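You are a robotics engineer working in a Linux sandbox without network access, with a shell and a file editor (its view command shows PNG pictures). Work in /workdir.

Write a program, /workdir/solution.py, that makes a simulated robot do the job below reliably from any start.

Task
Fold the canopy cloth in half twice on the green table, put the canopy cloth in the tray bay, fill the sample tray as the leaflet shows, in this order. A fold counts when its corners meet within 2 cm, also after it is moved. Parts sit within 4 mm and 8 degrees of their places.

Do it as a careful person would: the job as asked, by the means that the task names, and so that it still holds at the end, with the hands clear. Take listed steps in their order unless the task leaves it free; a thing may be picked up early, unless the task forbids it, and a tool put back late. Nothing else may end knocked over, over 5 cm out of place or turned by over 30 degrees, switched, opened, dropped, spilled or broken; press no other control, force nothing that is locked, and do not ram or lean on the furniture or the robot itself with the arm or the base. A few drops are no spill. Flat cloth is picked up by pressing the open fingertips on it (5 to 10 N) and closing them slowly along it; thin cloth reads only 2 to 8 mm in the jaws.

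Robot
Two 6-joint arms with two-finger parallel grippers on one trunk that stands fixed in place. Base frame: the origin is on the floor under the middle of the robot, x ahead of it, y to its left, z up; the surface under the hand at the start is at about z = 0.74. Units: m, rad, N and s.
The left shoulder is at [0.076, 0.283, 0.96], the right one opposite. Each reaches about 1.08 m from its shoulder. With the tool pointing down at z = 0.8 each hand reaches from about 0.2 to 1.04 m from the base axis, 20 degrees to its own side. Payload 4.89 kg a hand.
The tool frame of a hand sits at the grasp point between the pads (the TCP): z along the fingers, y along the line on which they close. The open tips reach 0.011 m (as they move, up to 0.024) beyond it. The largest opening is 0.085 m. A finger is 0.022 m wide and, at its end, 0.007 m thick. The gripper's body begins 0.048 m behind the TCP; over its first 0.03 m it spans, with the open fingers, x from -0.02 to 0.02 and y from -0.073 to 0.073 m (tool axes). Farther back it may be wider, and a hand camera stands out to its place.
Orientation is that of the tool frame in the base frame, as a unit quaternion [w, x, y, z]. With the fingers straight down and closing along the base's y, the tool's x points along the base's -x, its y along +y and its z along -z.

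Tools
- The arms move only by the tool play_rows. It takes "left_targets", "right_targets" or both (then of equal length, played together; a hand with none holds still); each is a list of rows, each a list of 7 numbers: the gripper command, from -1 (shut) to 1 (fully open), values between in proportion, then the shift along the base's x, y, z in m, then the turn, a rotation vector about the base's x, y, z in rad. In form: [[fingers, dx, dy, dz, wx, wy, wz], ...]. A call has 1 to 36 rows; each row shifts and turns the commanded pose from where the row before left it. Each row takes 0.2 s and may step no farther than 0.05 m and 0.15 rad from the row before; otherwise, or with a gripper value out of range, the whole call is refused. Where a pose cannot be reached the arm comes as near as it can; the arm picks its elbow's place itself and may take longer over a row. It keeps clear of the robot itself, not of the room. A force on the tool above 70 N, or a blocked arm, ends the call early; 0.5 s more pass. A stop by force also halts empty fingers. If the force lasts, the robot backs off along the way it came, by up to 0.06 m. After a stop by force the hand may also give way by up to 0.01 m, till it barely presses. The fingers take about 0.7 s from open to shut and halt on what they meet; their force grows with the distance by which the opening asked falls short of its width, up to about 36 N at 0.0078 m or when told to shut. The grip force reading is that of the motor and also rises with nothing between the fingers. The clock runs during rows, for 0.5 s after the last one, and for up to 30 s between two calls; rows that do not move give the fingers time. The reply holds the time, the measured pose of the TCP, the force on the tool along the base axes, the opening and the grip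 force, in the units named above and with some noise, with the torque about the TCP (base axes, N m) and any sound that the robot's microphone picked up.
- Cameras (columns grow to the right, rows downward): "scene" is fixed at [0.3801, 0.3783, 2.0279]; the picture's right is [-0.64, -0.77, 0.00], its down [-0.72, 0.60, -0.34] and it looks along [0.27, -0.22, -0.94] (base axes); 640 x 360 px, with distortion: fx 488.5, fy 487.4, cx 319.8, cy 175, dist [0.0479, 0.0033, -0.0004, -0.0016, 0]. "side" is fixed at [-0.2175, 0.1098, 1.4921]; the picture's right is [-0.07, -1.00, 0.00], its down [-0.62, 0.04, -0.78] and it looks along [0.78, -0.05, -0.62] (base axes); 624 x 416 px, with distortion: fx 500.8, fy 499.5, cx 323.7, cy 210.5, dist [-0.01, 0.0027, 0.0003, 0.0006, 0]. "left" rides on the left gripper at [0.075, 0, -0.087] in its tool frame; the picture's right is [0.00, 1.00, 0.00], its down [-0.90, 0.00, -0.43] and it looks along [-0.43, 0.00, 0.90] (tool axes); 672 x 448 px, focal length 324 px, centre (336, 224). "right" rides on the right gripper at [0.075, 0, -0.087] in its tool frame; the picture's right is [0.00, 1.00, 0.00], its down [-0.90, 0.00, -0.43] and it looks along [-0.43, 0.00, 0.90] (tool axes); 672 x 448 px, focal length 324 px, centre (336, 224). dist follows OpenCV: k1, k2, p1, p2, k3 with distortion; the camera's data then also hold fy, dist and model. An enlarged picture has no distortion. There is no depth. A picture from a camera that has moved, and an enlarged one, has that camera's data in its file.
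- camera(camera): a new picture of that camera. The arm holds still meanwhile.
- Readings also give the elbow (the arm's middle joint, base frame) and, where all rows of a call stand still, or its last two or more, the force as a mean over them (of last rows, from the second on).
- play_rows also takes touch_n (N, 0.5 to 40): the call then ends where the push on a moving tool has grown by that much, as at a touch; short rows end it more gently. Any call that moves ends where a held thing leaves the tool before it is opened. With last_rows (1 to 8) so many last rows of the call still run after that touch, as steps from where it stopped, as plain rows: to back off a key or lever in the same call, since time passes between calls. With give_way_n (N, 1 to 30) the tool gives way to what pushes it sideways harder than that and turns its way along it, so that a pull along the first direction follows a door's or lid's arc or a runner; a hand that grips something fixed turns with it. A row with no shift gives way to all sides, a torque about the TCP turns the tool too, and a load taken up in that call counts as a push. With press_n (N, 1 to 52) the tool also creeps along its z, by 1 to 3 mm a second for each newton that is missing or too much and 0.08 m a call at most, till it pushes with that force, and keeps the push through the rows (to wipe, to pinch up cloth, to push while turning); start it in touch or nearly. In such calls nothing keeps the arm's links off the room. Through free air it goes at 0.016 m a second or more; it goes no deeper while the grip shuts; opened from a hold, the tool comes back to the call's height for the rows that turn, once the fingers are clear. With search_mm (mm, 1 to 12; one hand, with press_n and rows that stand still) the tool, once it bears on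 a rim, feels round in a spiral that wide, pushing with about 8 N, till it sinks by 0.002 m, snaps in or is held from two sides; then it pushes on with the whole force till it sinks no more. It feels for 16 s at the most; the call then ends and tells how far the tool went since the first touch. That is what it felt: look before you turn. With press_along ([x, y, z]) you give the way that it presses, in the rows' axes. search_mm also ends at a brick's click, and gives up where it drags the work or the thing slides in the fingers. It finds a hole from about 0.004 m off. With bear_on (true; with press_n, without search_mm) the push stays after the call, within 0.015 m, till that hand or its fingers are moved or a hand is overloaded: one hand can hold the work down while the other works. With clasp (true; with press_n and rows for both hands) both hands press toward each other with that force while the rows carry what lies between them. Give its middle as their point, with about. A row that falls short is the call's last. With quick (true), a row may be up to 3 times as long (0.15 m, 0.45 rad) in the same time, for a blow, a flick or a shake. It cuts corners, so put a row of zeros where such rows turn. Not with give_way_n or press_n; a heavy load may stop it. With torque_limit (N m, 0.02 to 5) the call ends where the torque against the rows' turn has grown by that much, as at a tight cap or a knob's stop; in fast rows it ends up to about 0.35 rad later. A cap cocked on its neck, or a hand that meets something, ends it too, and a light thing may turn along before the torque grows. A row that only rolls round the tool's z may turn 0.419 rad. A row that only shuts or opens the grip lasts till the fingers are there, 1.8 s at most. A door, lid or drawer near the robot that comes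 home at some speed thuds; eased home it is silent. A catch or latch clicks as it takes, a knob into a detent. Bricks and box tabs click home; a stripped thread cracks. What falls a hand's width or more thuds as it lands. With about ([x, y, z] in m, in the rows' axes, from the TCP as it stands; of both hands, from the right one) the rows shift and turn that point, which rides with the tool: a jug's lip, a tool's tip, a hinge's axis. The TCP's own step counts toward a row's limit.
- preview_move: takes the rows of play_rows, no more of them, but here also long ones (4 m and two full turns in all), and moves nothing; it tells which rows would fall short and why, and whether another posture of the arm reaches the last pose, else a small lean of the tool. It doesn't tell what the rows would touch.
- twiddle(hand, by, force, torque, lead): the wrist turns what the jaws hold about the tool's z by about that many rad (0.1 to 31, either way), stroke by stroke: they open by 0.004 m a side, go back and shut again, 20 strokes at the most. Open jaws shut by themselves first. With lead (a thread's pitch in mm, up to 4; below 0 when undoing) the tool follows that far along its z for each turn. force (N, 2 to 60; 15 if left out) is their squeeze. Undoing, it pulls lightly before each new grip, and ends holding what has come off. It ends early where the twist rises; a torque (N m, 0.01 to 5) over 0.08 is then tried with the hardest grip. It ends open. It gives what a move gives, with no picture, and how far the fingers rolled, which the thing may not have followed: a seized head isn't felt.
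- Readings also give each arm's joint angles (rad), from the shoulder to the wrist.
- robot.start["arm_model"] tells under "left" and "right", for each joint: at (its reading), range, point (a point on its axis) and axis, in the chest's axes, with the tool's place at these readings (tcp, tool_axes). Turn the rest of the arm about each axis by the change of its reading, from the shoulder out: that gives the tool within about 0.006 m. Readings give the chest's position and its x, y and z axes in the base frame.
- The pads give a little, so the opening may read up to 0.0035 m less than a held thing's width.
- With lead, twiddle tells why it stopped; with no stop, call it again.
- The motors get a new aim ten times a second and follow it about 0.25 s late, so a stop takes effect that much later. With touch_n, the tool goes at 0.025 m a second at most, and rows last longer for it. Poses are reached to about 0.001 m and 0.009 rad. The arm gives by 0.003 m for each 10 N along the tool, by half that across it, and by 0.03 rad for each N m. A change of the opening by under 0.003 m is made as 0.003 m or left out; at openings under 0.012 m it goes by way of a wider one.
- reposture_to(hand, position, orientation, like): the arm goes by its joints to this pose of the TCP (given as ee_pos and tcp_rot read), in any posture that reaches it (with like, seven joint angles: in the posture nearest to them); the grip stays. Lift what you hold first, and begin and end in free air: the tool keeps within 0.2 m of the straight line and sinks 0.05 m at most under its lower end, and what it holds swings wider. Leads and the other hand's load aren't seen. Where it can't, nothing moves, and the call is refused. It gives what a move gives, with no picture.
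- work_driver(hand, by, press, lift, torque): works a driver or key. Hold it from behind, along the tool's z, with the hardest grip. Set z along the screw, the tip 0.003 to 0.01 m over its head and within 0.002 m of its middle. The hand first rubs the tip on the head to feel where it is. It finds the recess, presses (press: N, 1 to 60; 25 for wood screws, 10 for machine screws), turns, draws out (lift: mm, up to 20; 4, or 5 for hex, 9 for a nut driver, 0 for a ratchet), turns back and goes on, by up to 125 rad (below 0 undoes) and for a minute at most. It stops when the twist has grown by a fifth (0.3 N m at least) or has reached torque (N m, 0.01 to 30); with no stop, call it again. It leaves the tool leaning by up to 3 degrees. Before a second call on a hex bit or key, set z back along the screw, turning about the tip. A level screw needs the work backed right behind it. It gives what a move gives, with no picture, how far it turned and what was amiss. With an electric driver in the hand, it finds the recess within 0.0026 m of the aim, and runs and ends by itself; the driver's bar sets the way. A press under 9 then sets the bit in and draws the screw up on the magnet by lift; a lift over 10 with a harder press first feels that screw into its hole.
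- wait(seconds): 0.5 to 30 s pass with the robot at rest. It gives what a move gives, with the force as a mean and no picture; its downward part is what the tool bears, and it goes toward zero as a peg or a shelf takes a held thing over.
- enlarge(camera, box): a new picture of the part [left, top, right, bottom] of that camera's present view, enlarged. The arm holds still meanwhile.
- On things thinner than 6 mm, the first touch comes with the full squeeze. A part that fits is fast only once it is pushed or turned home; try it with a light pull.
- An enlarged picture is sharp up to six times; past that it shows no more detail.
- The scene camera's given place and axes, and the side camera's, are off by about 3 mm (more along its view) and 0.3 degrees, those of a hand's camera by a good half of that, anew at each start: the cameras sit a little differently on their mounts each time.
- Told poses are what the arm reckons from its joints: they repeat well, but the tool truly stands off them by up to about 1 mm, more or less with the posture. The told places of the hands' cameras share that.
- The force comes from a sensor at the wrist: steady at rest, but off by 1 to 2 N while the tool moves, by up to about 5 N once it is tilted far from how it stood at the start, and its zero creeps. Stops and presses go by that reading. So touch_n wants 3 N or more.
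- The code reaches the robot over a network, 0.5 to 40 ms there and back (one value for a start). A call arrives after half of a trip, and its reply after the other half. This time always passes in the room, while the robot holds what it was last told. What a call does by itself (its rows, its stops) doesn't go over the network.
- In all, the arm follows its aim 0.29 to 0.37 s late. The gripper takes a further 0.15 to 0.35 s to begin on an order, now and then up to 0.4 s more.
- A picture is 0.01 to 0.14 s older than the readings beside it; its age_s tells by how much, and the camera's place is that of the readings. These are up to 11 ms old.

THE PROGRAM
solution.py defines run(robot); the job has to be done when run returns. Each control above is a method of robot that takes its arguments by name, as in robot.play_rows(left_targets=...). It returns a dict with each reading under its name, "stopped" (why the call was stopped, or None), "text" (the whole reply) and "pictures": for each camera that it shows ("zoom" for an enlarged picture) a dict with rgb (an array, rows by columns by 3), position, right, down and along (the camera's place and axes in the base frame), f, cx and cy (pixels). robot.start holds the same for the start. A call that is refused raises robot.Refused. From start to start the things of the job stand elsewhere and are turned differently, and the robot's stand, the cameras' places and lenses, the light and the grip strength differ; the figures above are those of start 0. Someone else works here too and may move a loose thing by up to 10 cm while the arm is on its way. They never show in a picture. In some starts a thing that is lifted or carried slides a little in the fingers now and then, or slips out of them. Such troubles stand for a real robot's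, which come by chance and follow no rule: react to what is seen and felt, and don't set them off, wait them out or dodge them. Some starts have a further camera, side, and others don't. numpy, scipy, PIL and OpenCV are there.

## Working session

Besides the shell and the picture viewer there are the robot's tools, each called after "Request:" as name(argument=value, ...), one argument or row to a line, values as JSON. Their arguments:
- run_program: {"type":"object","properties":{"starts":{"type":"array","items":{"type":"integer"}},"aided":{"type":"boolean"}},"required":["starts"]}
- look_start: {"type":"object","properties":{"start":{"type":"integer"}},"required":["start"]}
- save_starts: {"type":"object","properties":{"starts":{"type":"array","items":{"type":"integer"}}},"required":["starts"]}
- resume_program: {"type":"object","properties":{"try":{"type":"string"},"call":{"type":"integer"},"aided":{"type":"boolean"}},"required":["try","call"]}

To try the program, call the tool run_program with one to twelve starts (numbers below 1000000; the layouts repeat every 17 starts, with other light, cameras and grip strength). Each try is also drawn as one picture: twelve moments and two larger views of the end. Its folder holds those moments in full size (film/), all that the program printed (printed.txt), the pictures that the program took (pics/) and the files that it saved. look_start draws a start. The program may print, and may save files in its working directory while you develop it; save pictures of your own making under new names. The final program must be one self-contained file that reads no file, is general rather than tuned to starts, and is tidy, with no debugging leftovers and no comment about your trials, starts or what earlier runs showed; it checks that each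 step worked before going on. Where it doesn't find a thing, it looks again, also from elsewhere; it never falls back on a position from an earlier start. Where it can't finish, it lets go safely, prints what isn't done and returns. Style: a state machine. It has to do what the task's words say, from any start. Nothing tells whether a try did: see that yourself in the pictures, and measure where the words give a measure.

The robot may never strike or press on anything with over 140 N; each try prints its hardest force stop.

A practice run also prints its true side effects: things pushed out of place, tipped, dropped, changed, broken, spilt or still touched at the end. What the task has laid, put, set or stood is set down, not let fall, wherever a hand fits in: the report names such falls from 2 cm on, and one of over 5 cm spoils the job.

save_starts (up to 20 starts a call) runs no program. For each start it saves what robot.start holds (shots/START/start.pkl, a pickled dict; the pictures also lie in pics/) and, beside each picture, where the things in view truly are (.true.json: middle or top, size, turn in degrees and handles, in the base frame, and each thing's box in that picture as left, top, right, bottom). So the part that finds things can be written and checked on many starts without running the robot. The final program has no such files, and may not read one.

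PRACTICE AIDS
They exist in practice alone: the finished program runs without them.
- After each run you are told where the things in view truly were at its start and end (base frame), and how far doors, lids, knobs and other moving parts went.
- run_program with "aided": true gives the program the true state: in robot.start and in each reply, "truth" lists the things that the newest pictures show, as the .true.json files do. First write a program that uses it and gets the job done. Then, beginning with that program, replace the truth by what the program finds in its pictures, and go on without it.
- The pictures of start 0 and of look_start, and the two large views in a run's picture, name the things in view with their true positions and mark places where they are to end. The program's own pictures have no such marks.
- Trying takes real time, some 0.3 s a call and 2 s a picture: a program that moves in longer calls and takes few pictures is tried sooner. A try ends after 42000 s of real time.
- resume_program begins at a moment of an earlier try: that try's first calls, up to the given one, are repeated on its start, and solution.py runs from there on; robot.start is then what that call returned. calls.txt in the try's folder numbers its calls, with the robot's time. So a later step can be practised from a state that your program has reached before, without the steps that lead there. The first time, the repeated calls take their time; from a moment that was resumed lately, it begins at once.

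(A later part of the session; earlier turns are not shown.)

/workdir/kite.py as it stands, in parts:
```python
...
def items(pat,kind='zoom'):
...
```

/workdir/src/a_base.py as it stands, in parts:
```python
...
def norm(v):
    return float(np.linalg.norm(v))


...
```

Request:
run_program(
  starts=[966,967,968,969,970,971,972,973,974,975,976,977],
)

```text
start 966: the program ran to its end; ended at 1374 s after 747 calls; force stops 0; side effects: none; picture: runs/061_start966/film.png
truly, at the start (base frame, m): canopy cloth middle [0.855, 0.323, 0.757], its own corners [[0.837, 0.448, 0.749], [0.862, 0.363, 0.741], [0.87, 0.272, 0.74], [0.867, 0.35, 0.76]], 27% lying open; green table top [0.919, 0.156, 0.74], turned -135.0 degrees; tray bay top [0.742, 0.015, 0.745], turned -135.0 degrees; red sample handle middle [0.693, -0.318, 0.779], turned -78.0 degrees; black sample handle middle [0.533, -0.115, 0.779], turned 53.0 degrees; blue sample handle middle [0.562, -0.016, 0.779], turned 55.0 degrees; yellow sample handle middle [0.758, -0.183, 0.779], turned -113.0 degrees; black sample runner middle [0.356, -0.057, 0.762], turned -93.0 degrees; white sample runner middle [0.473, 0.028, 0.762], turned -132.0 degrees; brown sample knob middle [0.565, -0.179, 0.759], turned 141.0 degrees; pink sample knob middle [0.453, -0.035, 0.759], turned 64.0 degrees; brown sample ferrule middle [0.75, -0.262, 0.767], turned 175.0 degrees; gold sample ferrule middle [0.354, 0.02, 0.767], turned -73.0 degrees; silver sample finial middle [0.663, -0.162, 0.755], turned -125.0 degrees; teal sample finial middle [0.427, 0.073, 0.755], turned -88.0 degrees; sample tray middle [0.677, 0.08, 0.752], turned -135.0 degrees
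truly, at the end (base frame, m): canopy cloth middle [0.729, 0.01, 0.749], its own corners [[0.636, 0.024, 0.747], [0.636, 0.022, 0.747], [0.631, 0.018, 0.752], [0.634, 0.016, 0.746]], 26% lying open; green table top [0.919, 0.156, 0.74], turned -135.0 degrees; tray bay top [0.742, 0.015, 0.745], turned -135.0 degrees; red sample handle middle [0.713, 0.15, 0.784], turned 135.0 degrees; black sample handle middle [0.678, 0.114, 0.784], turned 134.0 degrees; blue sample handle middle [0.643, 0.079, 0.784], turned 135.0 degrees; yellow sample handle middle [0.607, 0.043, 0.784], turned 134.0 degrees; black sample runner middle [0.672, 0.191, 0.767], turned -138.0 degrees; white sample runner middle [0.566, 0.085, 0.767], turned -134.0 degrees; brown sample knob middle [0.638, 0.155, 0.764], turned 177.0 degrees; pink sample knob middle [0.601, 0.12, 0.764], turned 78.0 degrees; brown sample ferrule middle [0.629, 0.234, 0.772], turned 76.0 degrees; gold sample ferrule middle [0.524, 0.127, 0.772], turned 177.0 degrees; silver sample finial middle [0.595, 0.199, 0.76], turned -77.0 degrees; teal sample finial middle [0.559, 0.164, 0.76], turned -89.0 degrees; sample tray middle [0.677, 0.08, 0.752], turned -135.0 degrees
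All steps are done.

start 967: the program ran to its end; ended at 780 s after 471 calls; force stops 0; side effects: none; picture: runs/061_start967/film.png
truly, at the start (base frame, m): canopy cloth middle [0.837, 0.354, 0.76], its own corners [[0.84, 0.465, 0.755], [0.86, 0.366, 0.741], [0.891, 0.291, 0.744], [0.873, 0.397, 0.771]], 17% lying open; green table top [0.919, 0.156, 0.74], turned -135.0 degrees; tray bay top [0.742, 0.015, 0.745], turned -135.0 degrees; red sample handle middle [0.562, -0.26, 0.779], turned -8.0 degrees; black sample handle middle [0.729, -0.251, 0.779], turned 138.0 degrees; blue sample handle middle [0.509, -0.033, 0.779], turned 98.0 degrees; yellow sample handle middle [0.821, -0.337, 0.779], turned -158.0 degrees; black sample runner middle [0.402, -0.025, 0.762], turned -162.0 degrees; white sample runner middle [0.469, 0.029, 0.762], turned 113.0 degrees; brown sample knob middle [0.42, 0.082, 0.759], turned 86.0 degrees; pink sample knob middle [0.696, -0.186, 0.759], turned 170.0 degrees; brown sample ferrule middle [0.562, -0.128, 0.767], turned 15.0 degrees; gold sample ferrule middle [0.428, -0.067, 0.767], turned -150.0 degrees; silver sample finial middle [0.371, -0.068, 0.755], turned 48.0 degrees; teal sample finial middle [0.636, -0.136, 0.755], turned 127.0 degrees; sample tray middle [0.677, 0.08, 0.752], turned -135.0 degrees
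truly, at the end (base frame, m): canopy cloth middle [0.739, 0.011, 0.749], its own corners [[0.65, 0.024, 0.746], [0.648, 0.012, 0.754], [0.642, 0.016, 0.753], [0.644, 0.021, 0.754]], 25% lying open; green table top [0.919, 0.156, 0.74], turned -135.0 degrees; tray bay top [0.742, 0.015, 0.745], turned -135.0 degrees; red sample handle middle [0.715, 0.149, 0.784], turned 134.0 degrees; black sample handle middle [0.678, 0.114, 0.784], turned 137.0 degrees; blue sample handle middle [0.642, 0.078, 0.784], turned 135.0 degrees; yellow sample handle middle [0.607, 0.044, 0.784], turned 137.0 degrees; black sample runner middle [0.671, 0.191, 0.767], turned 178.0 degrees; white sample runner middle [0.566, 0.085, 0.767], turned 90.0 degrees; brown sample knob middle [0.635, 0.155, 0.764], turned 89.0 degrees; pink sample knob middle [0.602, 0.12, 0.764], turned -154.0 degrees; brown sample ferrule middle [0.629, 0.233, 0.772], turned -102.0 degrees; gold sample ferrule middle [0.524, 0.127, 0.772], turned 123.0 degrees; silver sample finial middle [0.594, 0.198, 0.76], turned 79.0 degrees; teal sample finial middle [0.558, 0.163, 0.76], turned 151.0 degrees; sample tray middle [0.677, 0.08, 0.752], turned -135.0 degrees
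All steps are done.

start 968: the program ran to its end; ended at 929 s after 547 calls; force stops 0; side effects: none; picture: runs/061_start968/film.png
truly, at the start (base frame, m): canopy cloth middle [0.856, 0.357, 0.768], its own corners [[0.902, 0.456, 0.741], [0.872, 0.356, 0.741], [0.859, 0.284, 0.758], [0.848, 0.375, 0.768]], 18% lying open; green table top [0.919, 0.156, 0.74], turned -135.0 degrees; tray bay top [0.742, 0.015, 0.745], turned -135.0 degrees; red sample handle middle [0.714, -0.298, 0.779], turned -30.0 degrees; black sample handle middle [0.761, -0.237, 0.779], turned -44.0 degrees; blue sample handle middle [0.596, -0.11, 0.779], turned 130.0 degrees; yellow sample handle middle [0.494, -0.04, 0.779], turned 11.0 degrees; black sample runner middle [0.446, -0.111, 0.762], turned 22.0 degrees; white sample runner middle [0.437, 0.074, 0.762], turned 102.0 degrees; brown sample knob middle [0.382, -0.059, 0.759], turned -112.0 degrees; pink sample knob middle [0.678, -0.223, 0.759], turned -121.0 degrees; brown sample ferrule middle [0.529, 0.011, 0.767], turned 102.0 degrees; gold sample ferrule middle [0.491, -0.136, 0.767], turned -121.0 degrees; silver sample finial middle [0.661, -0.154, 0.755], turned 119.0 degrees; teal sample finial middle [0.548, -0.22, 0.755], turned -91.0 degrees; sample tray middle [0.677, 0.08, 0.752], turned -135.0 degrees
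truly, at the end (base frame, m): canopy cloth middle [0.746, 0.015, 0.75], its own corners [[0.75, 0.104, 0.746], [0.747, 0.107, 0.754], [0.746, 0.11, 0.755], [0.745, 0.111, 0.756]], 25% lying open; green table top [0.919, 0.156, 0.74], turned -135.0 degrees; tray bay top [0.742, 0.015, 0.745], turned -135.0 degrees; red sample handle middle [0.715, 0.15, 0.784], turned 134.0 degrees; black sample handle middle [0.678, 0.115, 0.784], turned 135.0 degrees; blue sample handle middle [0.644, 0.079, 0.784], turned 136.0 degrees; yellow sample handle middle [0.608, 0.045, 0.784], turned 136.0 degrees; black sample runner middle [0.672, 0.192, 0.767], turned 46.0 degrees; white sample runner middle [0.567, 0.084, 0.767], turned 89.0 degrees; brown sample knob middle [0.638, 0.157, 0.764], turned -98.0 degrees; pink sample knob middle [0.602, 0.12, 0.764], turned -78.0 degrees; brown sample ferrule middle [0.63, 0.234, 0.772], turned -30.0 degrees; gold sample ferrule middle [0.524, 0.128, 0.772], turned 151.0 degrees; silver sample finial middle [0.595, 0.198, 0.76], turned 167.0 degrees; teal sample finial middle [0.558, 0.163, 0.76], turned -64.0 degrees; sample tray middle [0.677, 0.08, 0.752], turned -135.0 degrees
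All steps are done.

start 969: the program ran to its end; ended at 6271 s after 3041 calls; force stops 0; side effects: none; picture: runs/061_start969/film.png
truly, at the start (base frame, m): canopy cloth middle [0.931, 0.224, 0.753], its own corners [[0.91, 0.359, 0.752], [0.917, 0.258, 0.741], [0.978, 0.168, 0.741], [1.018, 0.222, 0.75]], 32% lying open; green table top [0.919, 0.156, 0.74], turned -135.0 degrees; tray bay top [0.742, 0.015, 0.745], turned -135.0 degrees; red sample handle middle [0.691, -0.185, 0.779], turned -102.0 degrees; black sample handle middle [0.507, -0.157, 0.779], turned 111.0 degrees; blue sample handle middle [0.427, -0.041, 0.779], turned 53.0 degrees; yellow sample handle middle [0.56, -0.097, 0.779], turned -43.0 degrees; black sample runner middle [0.375, 0.048, 0.762], turned 74.0 degrees; white sample runner middle [0.483, 0.016, 0.762], turned 166.0 degrees; brown sample knob middle [0.313, -0.018, 0.759], turned 105.0 degrees; pink sample knob middle [0.65, -0.121, 0.759], turned -32.0 degrees; brown sample ferrule middle [0.441, 0.044, 0.767], turned 25.0 degrees; gold sample ferrule middle [0.764, -0.296, 0.767], turned -16.0 degrees; silver sample finial middle [0.507, -0.034, 0.755], turned 59.0 degrees; teal sample finial middle [0.649, -0.273, 0.755], turned 65.0 degrees; sample tray middle [0.677, 0.08, 0.752], turned -135.0 degrees
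truly, at the end (base frame, m): canopy cloth middle [0.74, 0.013, 0.75], its own corners [[0.656, 0.02, 0.745], [0.646, 0.008, 0.76], [0.642, 0.013, 0.755], [0.661, 0.022, 0.753]], 26% lying open; green table top [0.919, 0.156, 0.74], turned -135.0 degrees; tray bay top [0.742, 0.015, 0.745], turned -135.0 degrees; red sample handle middle [0.713, 0.149, 0.784], turned 134.0 degrees; black sample handle middle [0.678, 0.115, 0.784], turned 135.0 degrees; blue sample handle middle [0.642, 0.079, 0.784], turned 134.0 degrees; yellow sample handle middle [0.609, 0.044, 0.784], turned 137.0 degrees; black sample runner middle [0.672, 0.191, 0.767], turned 43.0 degrees; white sample runner middle [0.566, 0.084, 0.767], turned 137.0 degrees; brown sample knob middle [0.638, 0.156, 0.764], turned 110.0 degrees; pink sample knob middle [0.601, 0.12, 0.764], turned 8.0 degrees; brown sample ferrule middle [0.63, 0.234, 0.772], turned -109.0 degrees; gold sample ferrule middle [0.524, 0.128, 0.772], turned -78.0 degrees; silver sample finial middle [0.594, 0.197, 0.76], turned 124.0 degrees; teal sample finial middle [0.559, 0.163, 0.76], turned 100.0 degrees; sample tray middle [0.677, 0.08, 0.752], turned -135.0 degrees
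All steps are done.

start 970: the program ran to its end; ended at 4235 s after 2016 calls; force stops 0; side effects: none; picture: runs/061_start970/film.png
truly, at the start (base frame, m): canopy cloth middle [0.894, 0.279, 0.75], its own corners [[0.94, 0.423, 0.741], [0.911, 0.308, 0.741], [0.862, 0.171, 0.741], [0.956, 0.26, 0.741]], 37% lying open; green table top [0.919, 0.156, 0.74], turned -135.0 degrees; tray bay top [0.742, 0.015, 0.745], turned -135.0 degrees; red sample handle middle [0.708, -0.326, 0.779], turned 13.0 degrees; black sample handle middle [0.495, -0.184, 0.779], turned 140.0 degrees; blue sample handle middle [0.667, -0.123, 0.779], turned 35.0 degrees; yellow sample handle middle [0.576, -0.25, 0.779], turned 110.0 degrees; black sample runner middle [0.432, 0.114, 0.762], turned 174.0 degrees; white sample runner middle [0.371, -0.073, 0.762], turned -55.0 degrees; brown sample knob middle [0.557, -0.134, 0.759], turned -137.0 degrees; pink sample knob middle [0.467, 0.048, 0.759], turned -140.0 degrees; brown sample ferrule middle [0.621, -0.095, 0.767], turned -1.0 degrees; gold sample ferrule middle [0.402, 0.034, 0.767], turned 88.0 degrees; silver sample finial middle [0.547, 0.011, 0.755], turned 144.0 degrees; teal sample finial middle [0.522, -0.085, 0.755], turned -75.0 degrees; sample tray middle [0.677, 0.08, 0.752], turned -135.0 degrees
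truly, at the end (base frame, m): canopy cloth middle [0.737, 0.013, 0.749], its own corners [[0.642, 0.019, 0.754], [0.642, 0.018, 0.747], [0.643, 0.018, 0.753], [0.69, 0.012, 0.747]], 25% lying open; green table top [0.919, 0.156, 0.74], turned -135.0 degrees; tray bay top [0.742, 0.015, 0.745], turned -135.0 degrees; red sample handle middle [0.713, 0.149, 0.784], turned 136.0 degrees; black sample handle middle [0.678, 0.115, 0.784], turned 136.0 degrees; blue sample handle middle [0.642, 0.078, 0.784], turned 135.0 degrees; yellow sample handle middle [0.608, 0.044, 0.784], turned 133.0 degrees; black sample runner middle [0.671, 0.19, 0.767], turned 134.0 degrees; white sample runner middle [0.566, 0.085, 0.767], turned -45.0 degrees; brown sample knob middle [0.638, 0.156, 0.764], turned -117.0 degrees; pink sample knob middle [0.602, 0.12, 0.764], turned -129.0 degrees; brown sample ferrule middle [0.63, 0.234, 0.772], turned -117.0 degrees; gold sample ferrule middle [0.523, 0.128, 0.772], turned -22.0 degrees; silver sample finial middle [0.595, 0.198, 0.76], turned 143.0 degrees; teal sample finial middle [0.559, 0.163, 0.76], turned -64.0 degrees; sample tray middle [0.677, 0.08, 0.752], turned -135.0 degrees
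All steps are done.

start 971: the program ran to its end; ended at 993 s after 572 calls; force stops 0; side effects: none; picture: runs/061_start971/film.png
truly, at the start (base frame, m): canopy cloth middle [0.812, 0.187, 0.758], its own corners [[0.752, 0.297, 0.741], [0.803, 0.202, 0.741], [0.852, 0.159, 0.744], [0.78, 0.227, 0.777]], 22% lying open; green table top [0.94, 0.11, 0.74], turned -90.0 degrees; tray bay top [0.914, -0.115, 0.745], turned -90.0 degrees; red sample handle middle [0.966, -0.292, 0.779], turned 33.0 degrees; black sample handle middle [1.07, -0.321, 0.779], turned 177.0 degrees; blue sample handle middle [0.992, -0.394, 0.779], turned 81.0 degrees; yellow sample handle middle [0.712, -0.413, 0.779], turned 16.0 degrees; black sample runner middle [0.806, -0.362, 0.762], turned 131.0 degrees; white sample runner middle [0.638, -0.364, 0.762], turned -137.0 degrees; brown sample knob middle [0.685, -0.294, 0.759], turned -52.0 degrees; pink sample knob middle [0.755, -0.285, 0.759], turned 39.0 degrees; brown sample ferrule middle [0.883, -0.44, 0.767], turned 124.0 degrees; gold sample ferrule middle [0.872, -0.396, 0.767], turned -61.0 degrees; silver sample finial middle [0.906, -0.305, 0.755], turned 160.0 degrees; teal sample finial middle [0.809, -0.267, 0.755], turned 100.0 degrees; sample tray middle [0.822, -0.115, 0.752], turned -90.0 degrees
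truly, at the end (base frame, m): canopy cloth middle [0.915, -0.111, 0.749], its own corners [[0.844, -0.049, 0.747], [0.845, -0.051, 0.748], [0.845, -0.042, 0.747], [0.847, -0.042, 0.748]], 27% lying open; green table top [0.94, 0.11, 0.74], turned -90.0 degrees; tray bay top [0.914, -0.115, 0.745], turned -90.0 degrees; red sample handle middle [0.8, -0.041, 0.784], turned -180.0 degrees; black sample handle middle [0.798, -0.09, 0.784], turned -180.0 degrees; blue sample handle middle [0.8, -0.141, 0.784], turned -179.0 degrees; yellow sample handle middle [0.799, -0.19, 0.784], turned -180.0 degrees; black sample runner middle [0.741, -0.04, 0.767], turned 179.0 degrees; white sample runner middle [0.741, -0.19, 0.767], turned -88.0 degrees; brown sample knob middle [0.739, -0.091, 0.764], turned -33.0 degrees; pink sample knob middle [0.739, -0.141, 0.764], turned 34.0 degrees; brown sample ferrule middle [0.681, -0.039, 0.772], turned 105.0 degrees; gold sample ferrule middle [0.68, -0.19, 0.772], turned -79.0 degrees; silver sample finial middle [0.681, -0.09, 0.76], turned 170.0 degrees; teal sample finial middle [0.681, -0.14, 0.76], turned 112.0 degrees
All steps are done.

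start 972: the program ran to its end; ended at 1529 s after 811 calls; force stops 0; side effects: none; picture: runs/061_start972/film.png
truly, at the start (base frame, m): canopy cloth middle [0.868, 0.273, 0.752], its own corners [[0.827, 0.409, 0.743], [0.867, 0.327, 0.741], [0.903, 0.246, 0.741], [0.921, 0.265, 0.761]], 36% lying open; green table top [0.919, 0.156, 0.74], turned -135.0 degrees; tray bay top [0.742, 0.015, 0.745], turned -135.0 degrees; red sample handle middle [0.436, -0.109, 0.779], turned -149.0 degrees; black sample handle middle [0.537, -0.058, 0.779], turned 105.0 degrees; blue sample handle middle [0.568, -0.255, 0.779], turned -21.0 degrees; yellow sample handle middle [0.533, -0.187, 0.779], turned 52.0 degrees; black sample runner middle [0.779, -0.248, 0.762], turned -97.0 degrees; white sample runner middle [0.529, 0.018, 0.762], turned -133.0 degrees; brown sample knob middle [0.472, -0.025, 0.759], turned -128.0 degrees; pink sample knob middle [0.382, 0.075, 0.759], turned -99.0 degrees; brown sample ferrule middle [0.618, -0.184, 0.767], turned 167.0 degrees; gold sample ferrule middle [0.712, -0.276, 0.767], turned -55.0 degrees; silver sample finial middle [0.639, -0.102, 0.755], turned 86.0 degrees; teal sample finial middle [0.36, 0.016, 0.755], turned -103.0 degrees; sample tray middle [0.677, 0.08, 0.752], turned -135.0 degrees
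truly, at the end (base frame, m): canopy cloth middle [0.736, 0.013, 0.751], its own corners [[0.646, 0.028, 0.746], [0.646, 0.014, 0.751], [0.643, 0.018, 0.75], [0.648, 0.026, 0.748]], 24% lying open; green table top [0.919, 0.156, 0.74], turned -135.0 degrees; tray bay top [0.745, 0.016, 0.745], turned -136.0 degrees; red sample handle middle [0.718, 0.152, 0.784], turned 136.0 degrees; black sample handle middle [0.681, 0.116, 0.784], turned 135.0 degrees; blue sample handle middle [0.647, 0.081, 0.784], turned 134.0 degrees; yellow sample handle middle [0.611, 0.047, 0.784], turned 134.0 degrees; black sample runner middle [0.677, 0.192, 0.767], turned -47.0 degrees; white sample runner middle [0.57, 0.088, 0.767], turned -134.0 degrees; brown sample knob middle [0.641, 0.16, 0.764], turned -117.0 degrees; pink sample knob middle [0.606, 0.123, 0.764], turned -91.0 degrees; brown sample ferrule middle [0.636, 0.236, 0.772], turned 59.0 degrees; gold sample ferrule middle [0.527, 0.131, 0.772], turned -122.0 degrees; silver sample finial middle [0.6, 0.202, 0.76], turned 127.0 degrees; teal sample finial middle [0.563, 0.166, 0.76], turned -108.0 degrees; sample tray middle [0.68, 0.082, 0.752], turned -136.0 degrees
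All steps are done.

start 973: the program ran to its end; ended at 1311 s after 726 calls; force stops 0; side effects: none; picture: runs/061_start973/film.png
truly, at the start (base frame, m): canopy cloth middle [0.858, 0.253, 0.755], its own corners [[0.74, 0.301, 0.741], [0.836, 0.264, 0.741], [0.899, 0.257, 0.741], [0.844, 0.281, 0.77]], 27% lying open; green table top [0.94, 0.16, 0.74], turned -90.0 degrees; tray bay top [0.914, -0.065, 0.745], turned -90.0 degrees; red sample handle middle [0.857, -0.322, 0.779], turned -37.0 degrees; black sample handle middle [1.063, -0.157, 0.779], turned 148.0 degrees; blue sample handle middle [0.742, -0.381, 0.779], turned 125.0 degrees; yellow sample handle middle [0.929, -0.382, 0.779], turned -118.0 degrees; black sample runner middle [0.982, -0.219, 0.762], turned 32.0 degrees; white sample runner middle [0.779, -0.315, 0.762], turned -169.0 degrees; brown sample knob middle [0.716, -0.232, 0.759], turned -177.0 degrees; pink sample knob middle [0.665, -0.333, 0.759], turned 16.0 degrees; brown sample ferrule middle [1.042, -0.29, 0.767], turned -124.0 degrees; gold sample ferrule middle [0.769, -0.25, 0.767], turned 169.0 degrees; silver sample finial middle [0.663, -0.227, 0.755], turned 139.0 degrees; teal sample finial middle [0.928, -0.304, 0.755], turned -151.0 degrees; sample tray middle [0.822, -0.065, 0.752], turned -90.0 degrees
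truly, at the end (base frame, m): canopy cloth middle [0.914, -0.06, 0.748], its own corners [[0.855, 0.008, 0.755], [0.845, 0.007, 0.754], [0.847, 0.007, 0.753], [0.855, -0.005, 0.745]], 26% lying open; green table top [0.94, 0.16, 0.74], turned -90.0 degrees; tray bay top [0.914, -0.065, 0.745], turned -90.0 degrees; red sample handle middle [0.799, 0.009, 0.784], turned -179.0 degrees; black sample handle middle [0.798, -0.041, 0.784], turned -180.0 degrees; blue sample handle middle [0.798, -0.091, 0.784], turned 180.0 degrees; yellow sample handle middle [0.798, -0.14, 0.784], turned -179.0 degrees; black sample runner middle [0.739, 0.01, 0.767], turned 92.0 degrees; white sample runner middle [0.741, -0.14, 0.767], turned -134.0 degrees; brown sample knob middle [0.74, -0.041, 0.764], turned -167.0 degrees; pink sample knob middle [0.74, -0.092, 0.764], turned 35.0 degrees; brown sample ferrule middle [0.68, 0.01, 0.772], turned 137.0 degrees; gold sample ferrule middle [0.68, -0.14, 0.772], turned 135.0 degrees; silver sample finial middle [0.679, -0.041, 0.76], turned 151.0 degrees; teal sample finial middle [0.679, -0.09, 0.76], turned -126.0 degrees
All steps are done.

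start 974: the program ran to its end; ended at 1015 s after 562 calls; force stops 0; side effects: none; picture: runs/061_start974/film.png
truly, at the start (base frame, m): canopy cloth middle [0.959, 0.318, 0.757], its own corners [[0.966, 0.44, 0.755], [0.948, 0.347, 0.74], [0.988, 0.199, 0.741], [1.022, 0.279, 0.741]], 25% lying open; green table top [0.919, 0.226, 0.74], turned -135.0 degrees; tray bay top [0.742, 0.086, 0.745], turned -135.0 degrees; red sample handle middle [0.66, -0.118, 0.779], turned -19.0 degrees; black sample handle middle [0.615, -0.228, 0.779], turned -118.0 degrees; blue sample handle middle [0.512, -0.061, 0.779], turned 170.0 degrees; yellow sample handle middle [0.813, -0.202, 0.779], turned 166.0 degrees; black sample runner middle [0.685, -0.054, 0.762], turned -63.0 degrees; white sample runner middle [0.337, 0.037, 0.762], turned 76.0 degrees; brown sample knob middle [0.436, 0.164, 0.759], turned 157.0 degrees; pink sample knob middle [0.475, 0.019, 0.759], turned -177.0 degrees; brown sample ferrule middle [0.77, -0.122, 0.767], turned 119.0 degrees; gold sample ferrule middle [0.62, -0.052, 0.767], turned 113.0 degrees; silver sample finial middle [0.557, 0.025, 0.755], turned -83.0 degrees; teal sample finial middle [0.543, 0.08, 0.755], turned -37.0 degrees; sample tray middle [0.677, 0.151, 0.752], turned -135.0 degrees
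truly, at the end (base frame, m): canopy cloth middle [0.743, 0.091, 0.749], its own corners [[0.744, 0.186, 0.749], [0.742, 0.185, 0.754], [0.737, 0.187, 0.746], [0.743, 0.184, 0.746]], 26% lying open; green table top [0.919, 0.226, 0.74], turned -135.0 degrees; tray bay top [0.742, 0.086, 0.745], turned -135.0 degrees; red sample handle middle [0.715, 0.22, 0.784], turned 135.0 degrees; black sample handle middle [0.677, 0.185, 0.784], turned 136.0 degrees; blue sample handle middle [0.644, 0.149, 0.784], turned 136.0 degrees; yellow sample handle middle [0.607, 0.114, 0.784], turned 136.0 degrees; black sample runner middle [0.671, 0.262, 0.767], turned -44.0 degrees; white sample runner middle [0.566, 0.155, 0.767], turned 44.0 degrees; brown sample knob middle [0.637, 0.226, 0.764], turned 154.0 degrees; pink sample knob middle [0.602, 0.19, 0.764], turned -157.0 degrees; brown sample ferrule middle [0.63, 0.303, 0.772], turned 102.0 degrees; gold sample ferrule middle [0.524, 0.198, 0.772], turned 30.0 degrees; silver sample finial middle [0.595, 0.269, 0.76], turned -57.0 degrees; teal sample finial middle [0.559, 0.233, 0.76], turned -22.0 degrees
All steps are done.

start 975: the program ran to its end; ended at 987 s after 571 calls; force stops 0; side effects: none; picture: runs/061_start975/film.png
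truly, at the start (base frame, m): canopy cloth middle [0.784, 0.128, 0.756], its own corners [[0.689, 0.229, 0.755], [0.759, 0.154, 0.741], [0.863, 0.103, 0.741], [0.861, 0.182, 0.741]], 30% lying open; green table top [0.94, 0.06, 0.74], turned -90.0 degrees; tray bay top [0.914, -0.165, 0.745], turned -90.0 degrees; red sample handle middle [0.823, -0.316, 0.779], turned 77.0 degrees; black sample handle middle [0.977, -0.372, 0.779], turned 117.0 degrees; blue sample handle middle [1.109, -0.384, 0.779], turned 71.0 degrees; yellow sample handle middle [0.832, -0.481, 0.779], turned 143.0 degrees; black sample runner middle [0.872, -0.379, 0.762], turned -173.0 degrees; white sample runner middle [0.626, -0.341, 0.762], turned 176.0 degrees; brown sample knob middle [0.725, -0.351, 0.759], turned 71.0 degrees; pink sample knob middle [1.009, -0.441, 0.759], turned 51.0 degrees; brown sample ferrule middle [0.643, -0.446, 0.767], turned 158.0 degrees; gold sample ferrule middle [0.762, -0.453, 0.767], turned -124.0 degrees; silver sample finial middle [0.788, -0.394, 0.755], turned 73.0 degrees; teal sample finial middle [1.04, -0.328, 0.755], turned -17.0 degrees; sample tray middle [0.822, -0.165, 0.752], turned -90.0 degrees
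truly, at the end (base frame, m): canopy cloth middle [0.91, -0.162, 0.749], its own corners [[0.839, -0.108, 0.747], [0.847, -0.091, 0.752], [0.841, -0.093, 0.746], [0.843, -0.097, 0.746]], 26% lying open; green table top [0.94, 0.06, 0.74], turned -90.0 degrees; tray bay top [0.914, -0.165, 0.745], turned -90.0 degrees; red sample handle middle [0.797, -0.091, 0.784], turned -180.0 degrees; black sample handle middle [0.798, -0.141, 0.784], turned -179.0 degrees; blue sample handle middle [0.799, -0.191, 0.784], turned -180.0 degrees; yellow sample handle middle [0.798, -0.241, 0.784], turned -179.0 degrees; black sample runner middle [0.739, -0.09, 0.767], turned -131.0 degrees; white sample runner middle [0.74, -0.241, 0.767], turned -133.0 degrees; brown sample knob middle [0.74, -0.141, 0.764], turned 90.0 degrees; pink sample knob middle [0.738, -0.191, 0.764], turned 45.0 degrees; brown sample ferrule middle [0.68, -0.091, 0.772], turned 148.0 degrees; gold sample ferrule middle [0.68, -0.241, 0.772], turned -142.0 degrees; silver sample finial middle [0.679, -0.141, 0.76], turned 96.0 degrees; teal sample finial middle [0.68, -0.191, 0.76], turned -33.0 degrees
All steps are done.

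start 976: the program ran to its end; ended at 7515 s after 3474 calls; force stops 0; side effects: none; picture: runs/061_start976/film.png
truly, at the start (base frame, m): canopy cloth middle [0.867, 0.306, 0.755], its own corners [[0.902, 0.443, 0.752], [0.865, 0.335, 0.741], [0.891, 0.23, 0.741], [0.977, 0.305, 0.741]], 32% lying open; green table top [0.919, 0.156, 0.74], turned -135.0 degrees; tray bay top [0.742, 0.015, 0.745], turned -135.0 degrees; red sample handle middle [0.583, -0.14, 0.779], turned 33.0 degrees; black sample handle middle [0.636, -0.096, 0.779], turned -8.0 degrees; blue sample handle middle [0.667, -0.209, 0.779], turned 162.0 degrees; yellow sample handle middle [0.746, -0.257, 0.779], turned 125.0 degrees; black sample runner middle [0.532, -0.21, 0.762], turned 45.0 degrees; white sample runner middle [0.423, 0.084, 0.762], turned 35.0 degrees; brown sample knob middle [0.376, 0.043, 0.759], turned 165.0 degrees; pink sample knob middle [0.449, -0.109, 0.759], turned -178.0 degrees; brown sample ferrule middle [0.528, -0.104, 0.767], turned -115.0 degrees; gold sample ferrule middle [0.548, -0.023, 0.767], turned 74.0 degrees; silver sample finial middle [0.387, -0.033, 0.755], turned 16.0 degrees; teal sample finial middle [0.505, 0.055, 0.755], turned -88.0 degrees; sample tray middle [0.677, 0.08, 0.752], turned -135.0 degrees
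truly, at the end (base frame, m): canopy cloth middle [0.734, 0.01, 0.749], its own corners [[0.642, 0.025, 0.747], [0.645, 0.025, 0.747], [0.642, 0.025, 0.746], [0.638, 0.02, 0.749]], 26% lying open; green table top [0.919, 0.156, 0.74], turned -135.0 degrees; tray bay top [0.741, 0.014, 0.745], turned -135.0 degrees; red sample handle middle [0.712, 0.149, 0.784], turned 134.0 degrees; black sample handle middle [0.676, 0.114, 0.784], turned 134.0 degrees; blue sample handle middle [0.642, 0.077, 0.784], turned 135.0 degrees; yellow sample handle middle [0.606, 0.043, 0.784], turned 139.0 degrees; black sample runner middle [0.671, 0.189, 0.767], turned 43.0 degrees; white sample runner middle [0.566, 0.084, 0.767], turned -2.0 degrees; brown sample knob middle [0.636, 0.155, 0.764], turned 167.0 degrees; pink sample knob middle [0.601, 0.12, 0.764], turned -148.0 degrees; brown sample ferrule middle [0.628, 0.233, 0.772], turned 126.0 degrees; gold sample ferrule middle [0.523, 0.127, 0.772], turned -13.0 degrees; silver sample finial middle [0.593, 0.197, 0.76], turned 42.0 degrees; teal sample finial middle [0.558, 0.163, 0.76], turned -114.0 degrees; sample tray middle [0.676, 0.079, 0.752], turned -135.0 degrees
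All steps are done.

start 977: the program ran to its end; ended at 1191 s after 646 calls; force stops 0; side effects: none; picture: runs/061_start977/film.png
truly, at the start (base frame, m): canopy cloth middle [0.855, 0.336, 0.754], its own corners [[0.868, 0.47, 0.755], [0.853, 0.372, 0.741], [0.878, 0.284, 0.741], [0.919, 0.327, 0.755]], 29% lying open; green table top [0.919, 0.156, 0.74], turned -135.0 degrees; tray bay top [0.742, 0.015, 0.745], turned -135.0 degrees; red sample handle middle [0.655, -0.324, 0.779], turned 114.0 degrees; black sample handle middle [0.508, -0.145, 0.779], turned -13.0 degrees; blue sample handle middle [0.468, -0.042, 0.779], turned 61.0 degrees; yellow sample handle middle [0.598, -0.061, 0.779], turned 39.0 degrees; black sample runner middle [0.548, 0.004, 0.762], turned -20.0 degrees; white sample runner middle [0.448, 0.106, 0.762], turned -155.0 degrees; brown sample knob middle [0.417, 0.032, 0.759], turned 147.0 degrees; pink sample knob middle [0.638, -0.147, 0.759], turned -177.0 degrees; brown sample ferrule middle [0.351, 0.026, 0.767], turned -139.0 degrees; gold sample ferrule middle [0.4, -0.088, 0.767], turned 138.0 degrees; silver sample finial middle [0.43, -0.128, 0.755], turned -17.0 degrees; teal sample finial middle [0.56, -0.109, 0.755], turned 6.0 degrees; sample tray middle [0.677, 0.08, 0.752], turned -135.0 degrees
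truly, at the end (base frame, m): canopy cloth middle [0.746, 0.019, 0.75], its own corners [[0.733, 0.107, 0.747], [0.748, 0.112, 0.758], [0.743, 0.115, 0.755], [0.74, 0.116, 0.747]], 25% lying open; green table top [0.919, 0.156, 0.74], turned -135.0 degrees; tray bay top [0.742, 0.015, 0.745], turned -135.0 degrees; red sample handle middle [0.713, 0.15, 0.784], turned 135.0 degrees; black sample handle middle [0.678, 0.113, 0.784], turned 135.0 degrees; blue sample handle middle [0.644, 0.079, 0.784], turned 134.0 degrees; yellow sample handle middle [0.608, 0.044, 0.784], turned 133.0 degrees; black sample runner middle [0.606, 0.113, 0.764], turned -129.0 degrees; white sample runner middle [0.448, 0.106, 0.762], turned -155.0 degrees; brown sample knob middle [0.417, 0.032, 0.759], turned 147.0 degrees; pink sample knob middle [0.638, -0.147, 0.759], turned -177.0 degrees; brown sample ferrule middle [0.351, 0.026, 0.767], turned -139.0 degrees; gold sample ferrule middle [0.4, -0.088, 0.767], turned 138.0 degrees; silver sample finial middle [0.43, -0.128, 0.755], turned -17.0 degrees; teal sample finial middle [0.56, -0.109, 0.755], turned 6.0 degrees; sample tray middle [0.677, 0.08, 0.752], turned -135.0 degrees
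Stopped, as the black runner and the parts after it are not in the tray. Not done: set the black runner in its socket; set the white runner in its socket; set the brown knob in its socket; set the pink knob in its socket; set the brown ferrule in its socket; set the gold ferrule in its socket; set the silver finial in its socket; set the teal finial in its socket.
```

```bash
cd /workdir && cat > res61.py <<'E'
import numpy as np
C={966:[[0.636, 0.024, 0.747], [0.636, 0.022, 0.747], [0.631, 0.018, 0.752], [0.634, 0.016, 0.746]],
967:[[0.65, 0.024, 0.746], [0.648, 0.012, 0.754], [0.642, 0.016, 0.753], [0.644, 0.021, 0.754]],
968:[[0.75, 0.104, 0.746], [0.747, 0.107, 0.754], [0.746, 0.11, 0.755], [0.745, 0.111, 0.756]],
969:[[0.656, 0.02, 0.745], [0.646, 0.008, 0.76], [0.642, 0.013, 0.755], [0.661, 0.022, 0.753]],
970:[[0.642, 0.019, 0.754], [0.642, 0.018, 0.747], [0.643, 0.018, 0.753], [0.69, 0.012, 0.747]],
971:[[0.844, -0.049, 0.747], [0.845, -0.051, 0.748], [0.845, -0.042, 0.747], [0.847, -0.042, 0.748]],
972:[[0.646, 0.028, 0.746], [0.646, 0.014, 0.751], [0.643, 0.018, 0.75], [0.648, 0.026, 0.748]],
973:[[0.855, 0.008, 0.755], [0.845, 0.007, 0.754], [0.847, 0.007, 0.753], [0.855, -0.005, 0.745]],
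974:[[0.744, 0.186, 0.749], [0.742, 0.185, 0.754], [0.737, 0.187, 0.746], [0.743, 0.184, 0.746]],
975:[[0.839, -0.108, 0.747], [0.847, -0.091, 0.752], [0.841, -0.093, 0.746], [0.843, -0.097, 0.746]],
976:[[0.642, 0.025, 0.747], [0.645, 0.025, 0.747], [0.642, 0.025, 0.746], [0.638, 0.02, 0.749]],
977:[[0.733, 0.107, 0.747], [0.748, 0.112, 0.758], [0.743, 0.115, 0.755], [0.74, 0.116, 0.747]]}
for k,c in C.items():
    c=np.array(c)*1000;print(k,np.linalg.norm(c[:,None]-c,axis=-1).max().round(1),np.linalg.norm((c[:,None]-c)[...,:2],axis=-1).max().round(1))
E
python res61.py; ls runs/061_start977 | head; ls runs/061_start977/pics | wc -l; tail -5 runs/061_start977/calls.txt | cut -c1-300; df -h /workdir | tail -1
```

```text
966 9.3 8.2
967 14.6 12.2
968 13.2 8.6
969 21.7 21.0
970 49.0 48.5
971 9.2 9.2
972 14.9 14.0
973 18.0 15.6
974 9.6 7.1
975 19.4 18.8
976 8.8 8.6
977 19.3 15.8
calls.txt
film
film.png
pics
printed.txt
solution.py
332
642 1183.7 s play_rows
643 1183.7 s camera
644 1185.8 s play_rows
645 1185.8 s camera
646 1190.9 s play_rows
/dev/vda        252G   27G   55G  33% /
```

```bash
cd /workdir; ls runs/061_start977/pics | tail -130 | grep png | tr '\n' ' '; cat runs/061_start977/pics/$(ls runs/061_start977/pics | grep json | tail -1) | head -c 600; echo; for s in 969 970 976; do ls runs/061_start$s/pics | grep -c png; done
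```

```text
550_right.png 558_right.png 559_zoom.png 561_right.png 562_zoom.png 575_right.png 577_right.png 579_right.png 581_right.png 583_right.png 585_right.png 588_right.png 590_right.png 592_right.png 594_right.png 596_right.png 598_right.png 601_right.png 603_right.png 605_right.png 607_right.png 609_right.png 611_right.png 614_right.png 617_right.png 619_right.png 621_right.png 623_right.png 625_right.png 628_right.png 630_right.png 632_right.png 634_right.png 636_right.png 638_right.png 641_right.png 643_right.png 645_right.png 647_right.png 649_right.png 651_right.png 654_right.png 656_right.png 658_right.png 661_right.png 663_right.png 665_right.png 668_right.png 670_right.png 672_right.png 674_right.png 676_right.png 678_right.png 681_right.png 683_right.png 685_right.png 687_right.png 689_right.png 691_right.png 694_right.png 696_right.png 698_right.png 700_right.png 702_right.png 704_right.png {"position": [0.6396, 0.1506, 1.1283], "right": [-0.7038, 0.7082, -0.0561], "down": [0.4697, 0.5232, 0.7112], "along": [0.5329, 0.4742, -0.7008], "f": 324.3, "cx": 336.0, "cy": 224.0, "age_s": 0.038}
471
332
528
```

View /workdir/runs/061_start977/film.png

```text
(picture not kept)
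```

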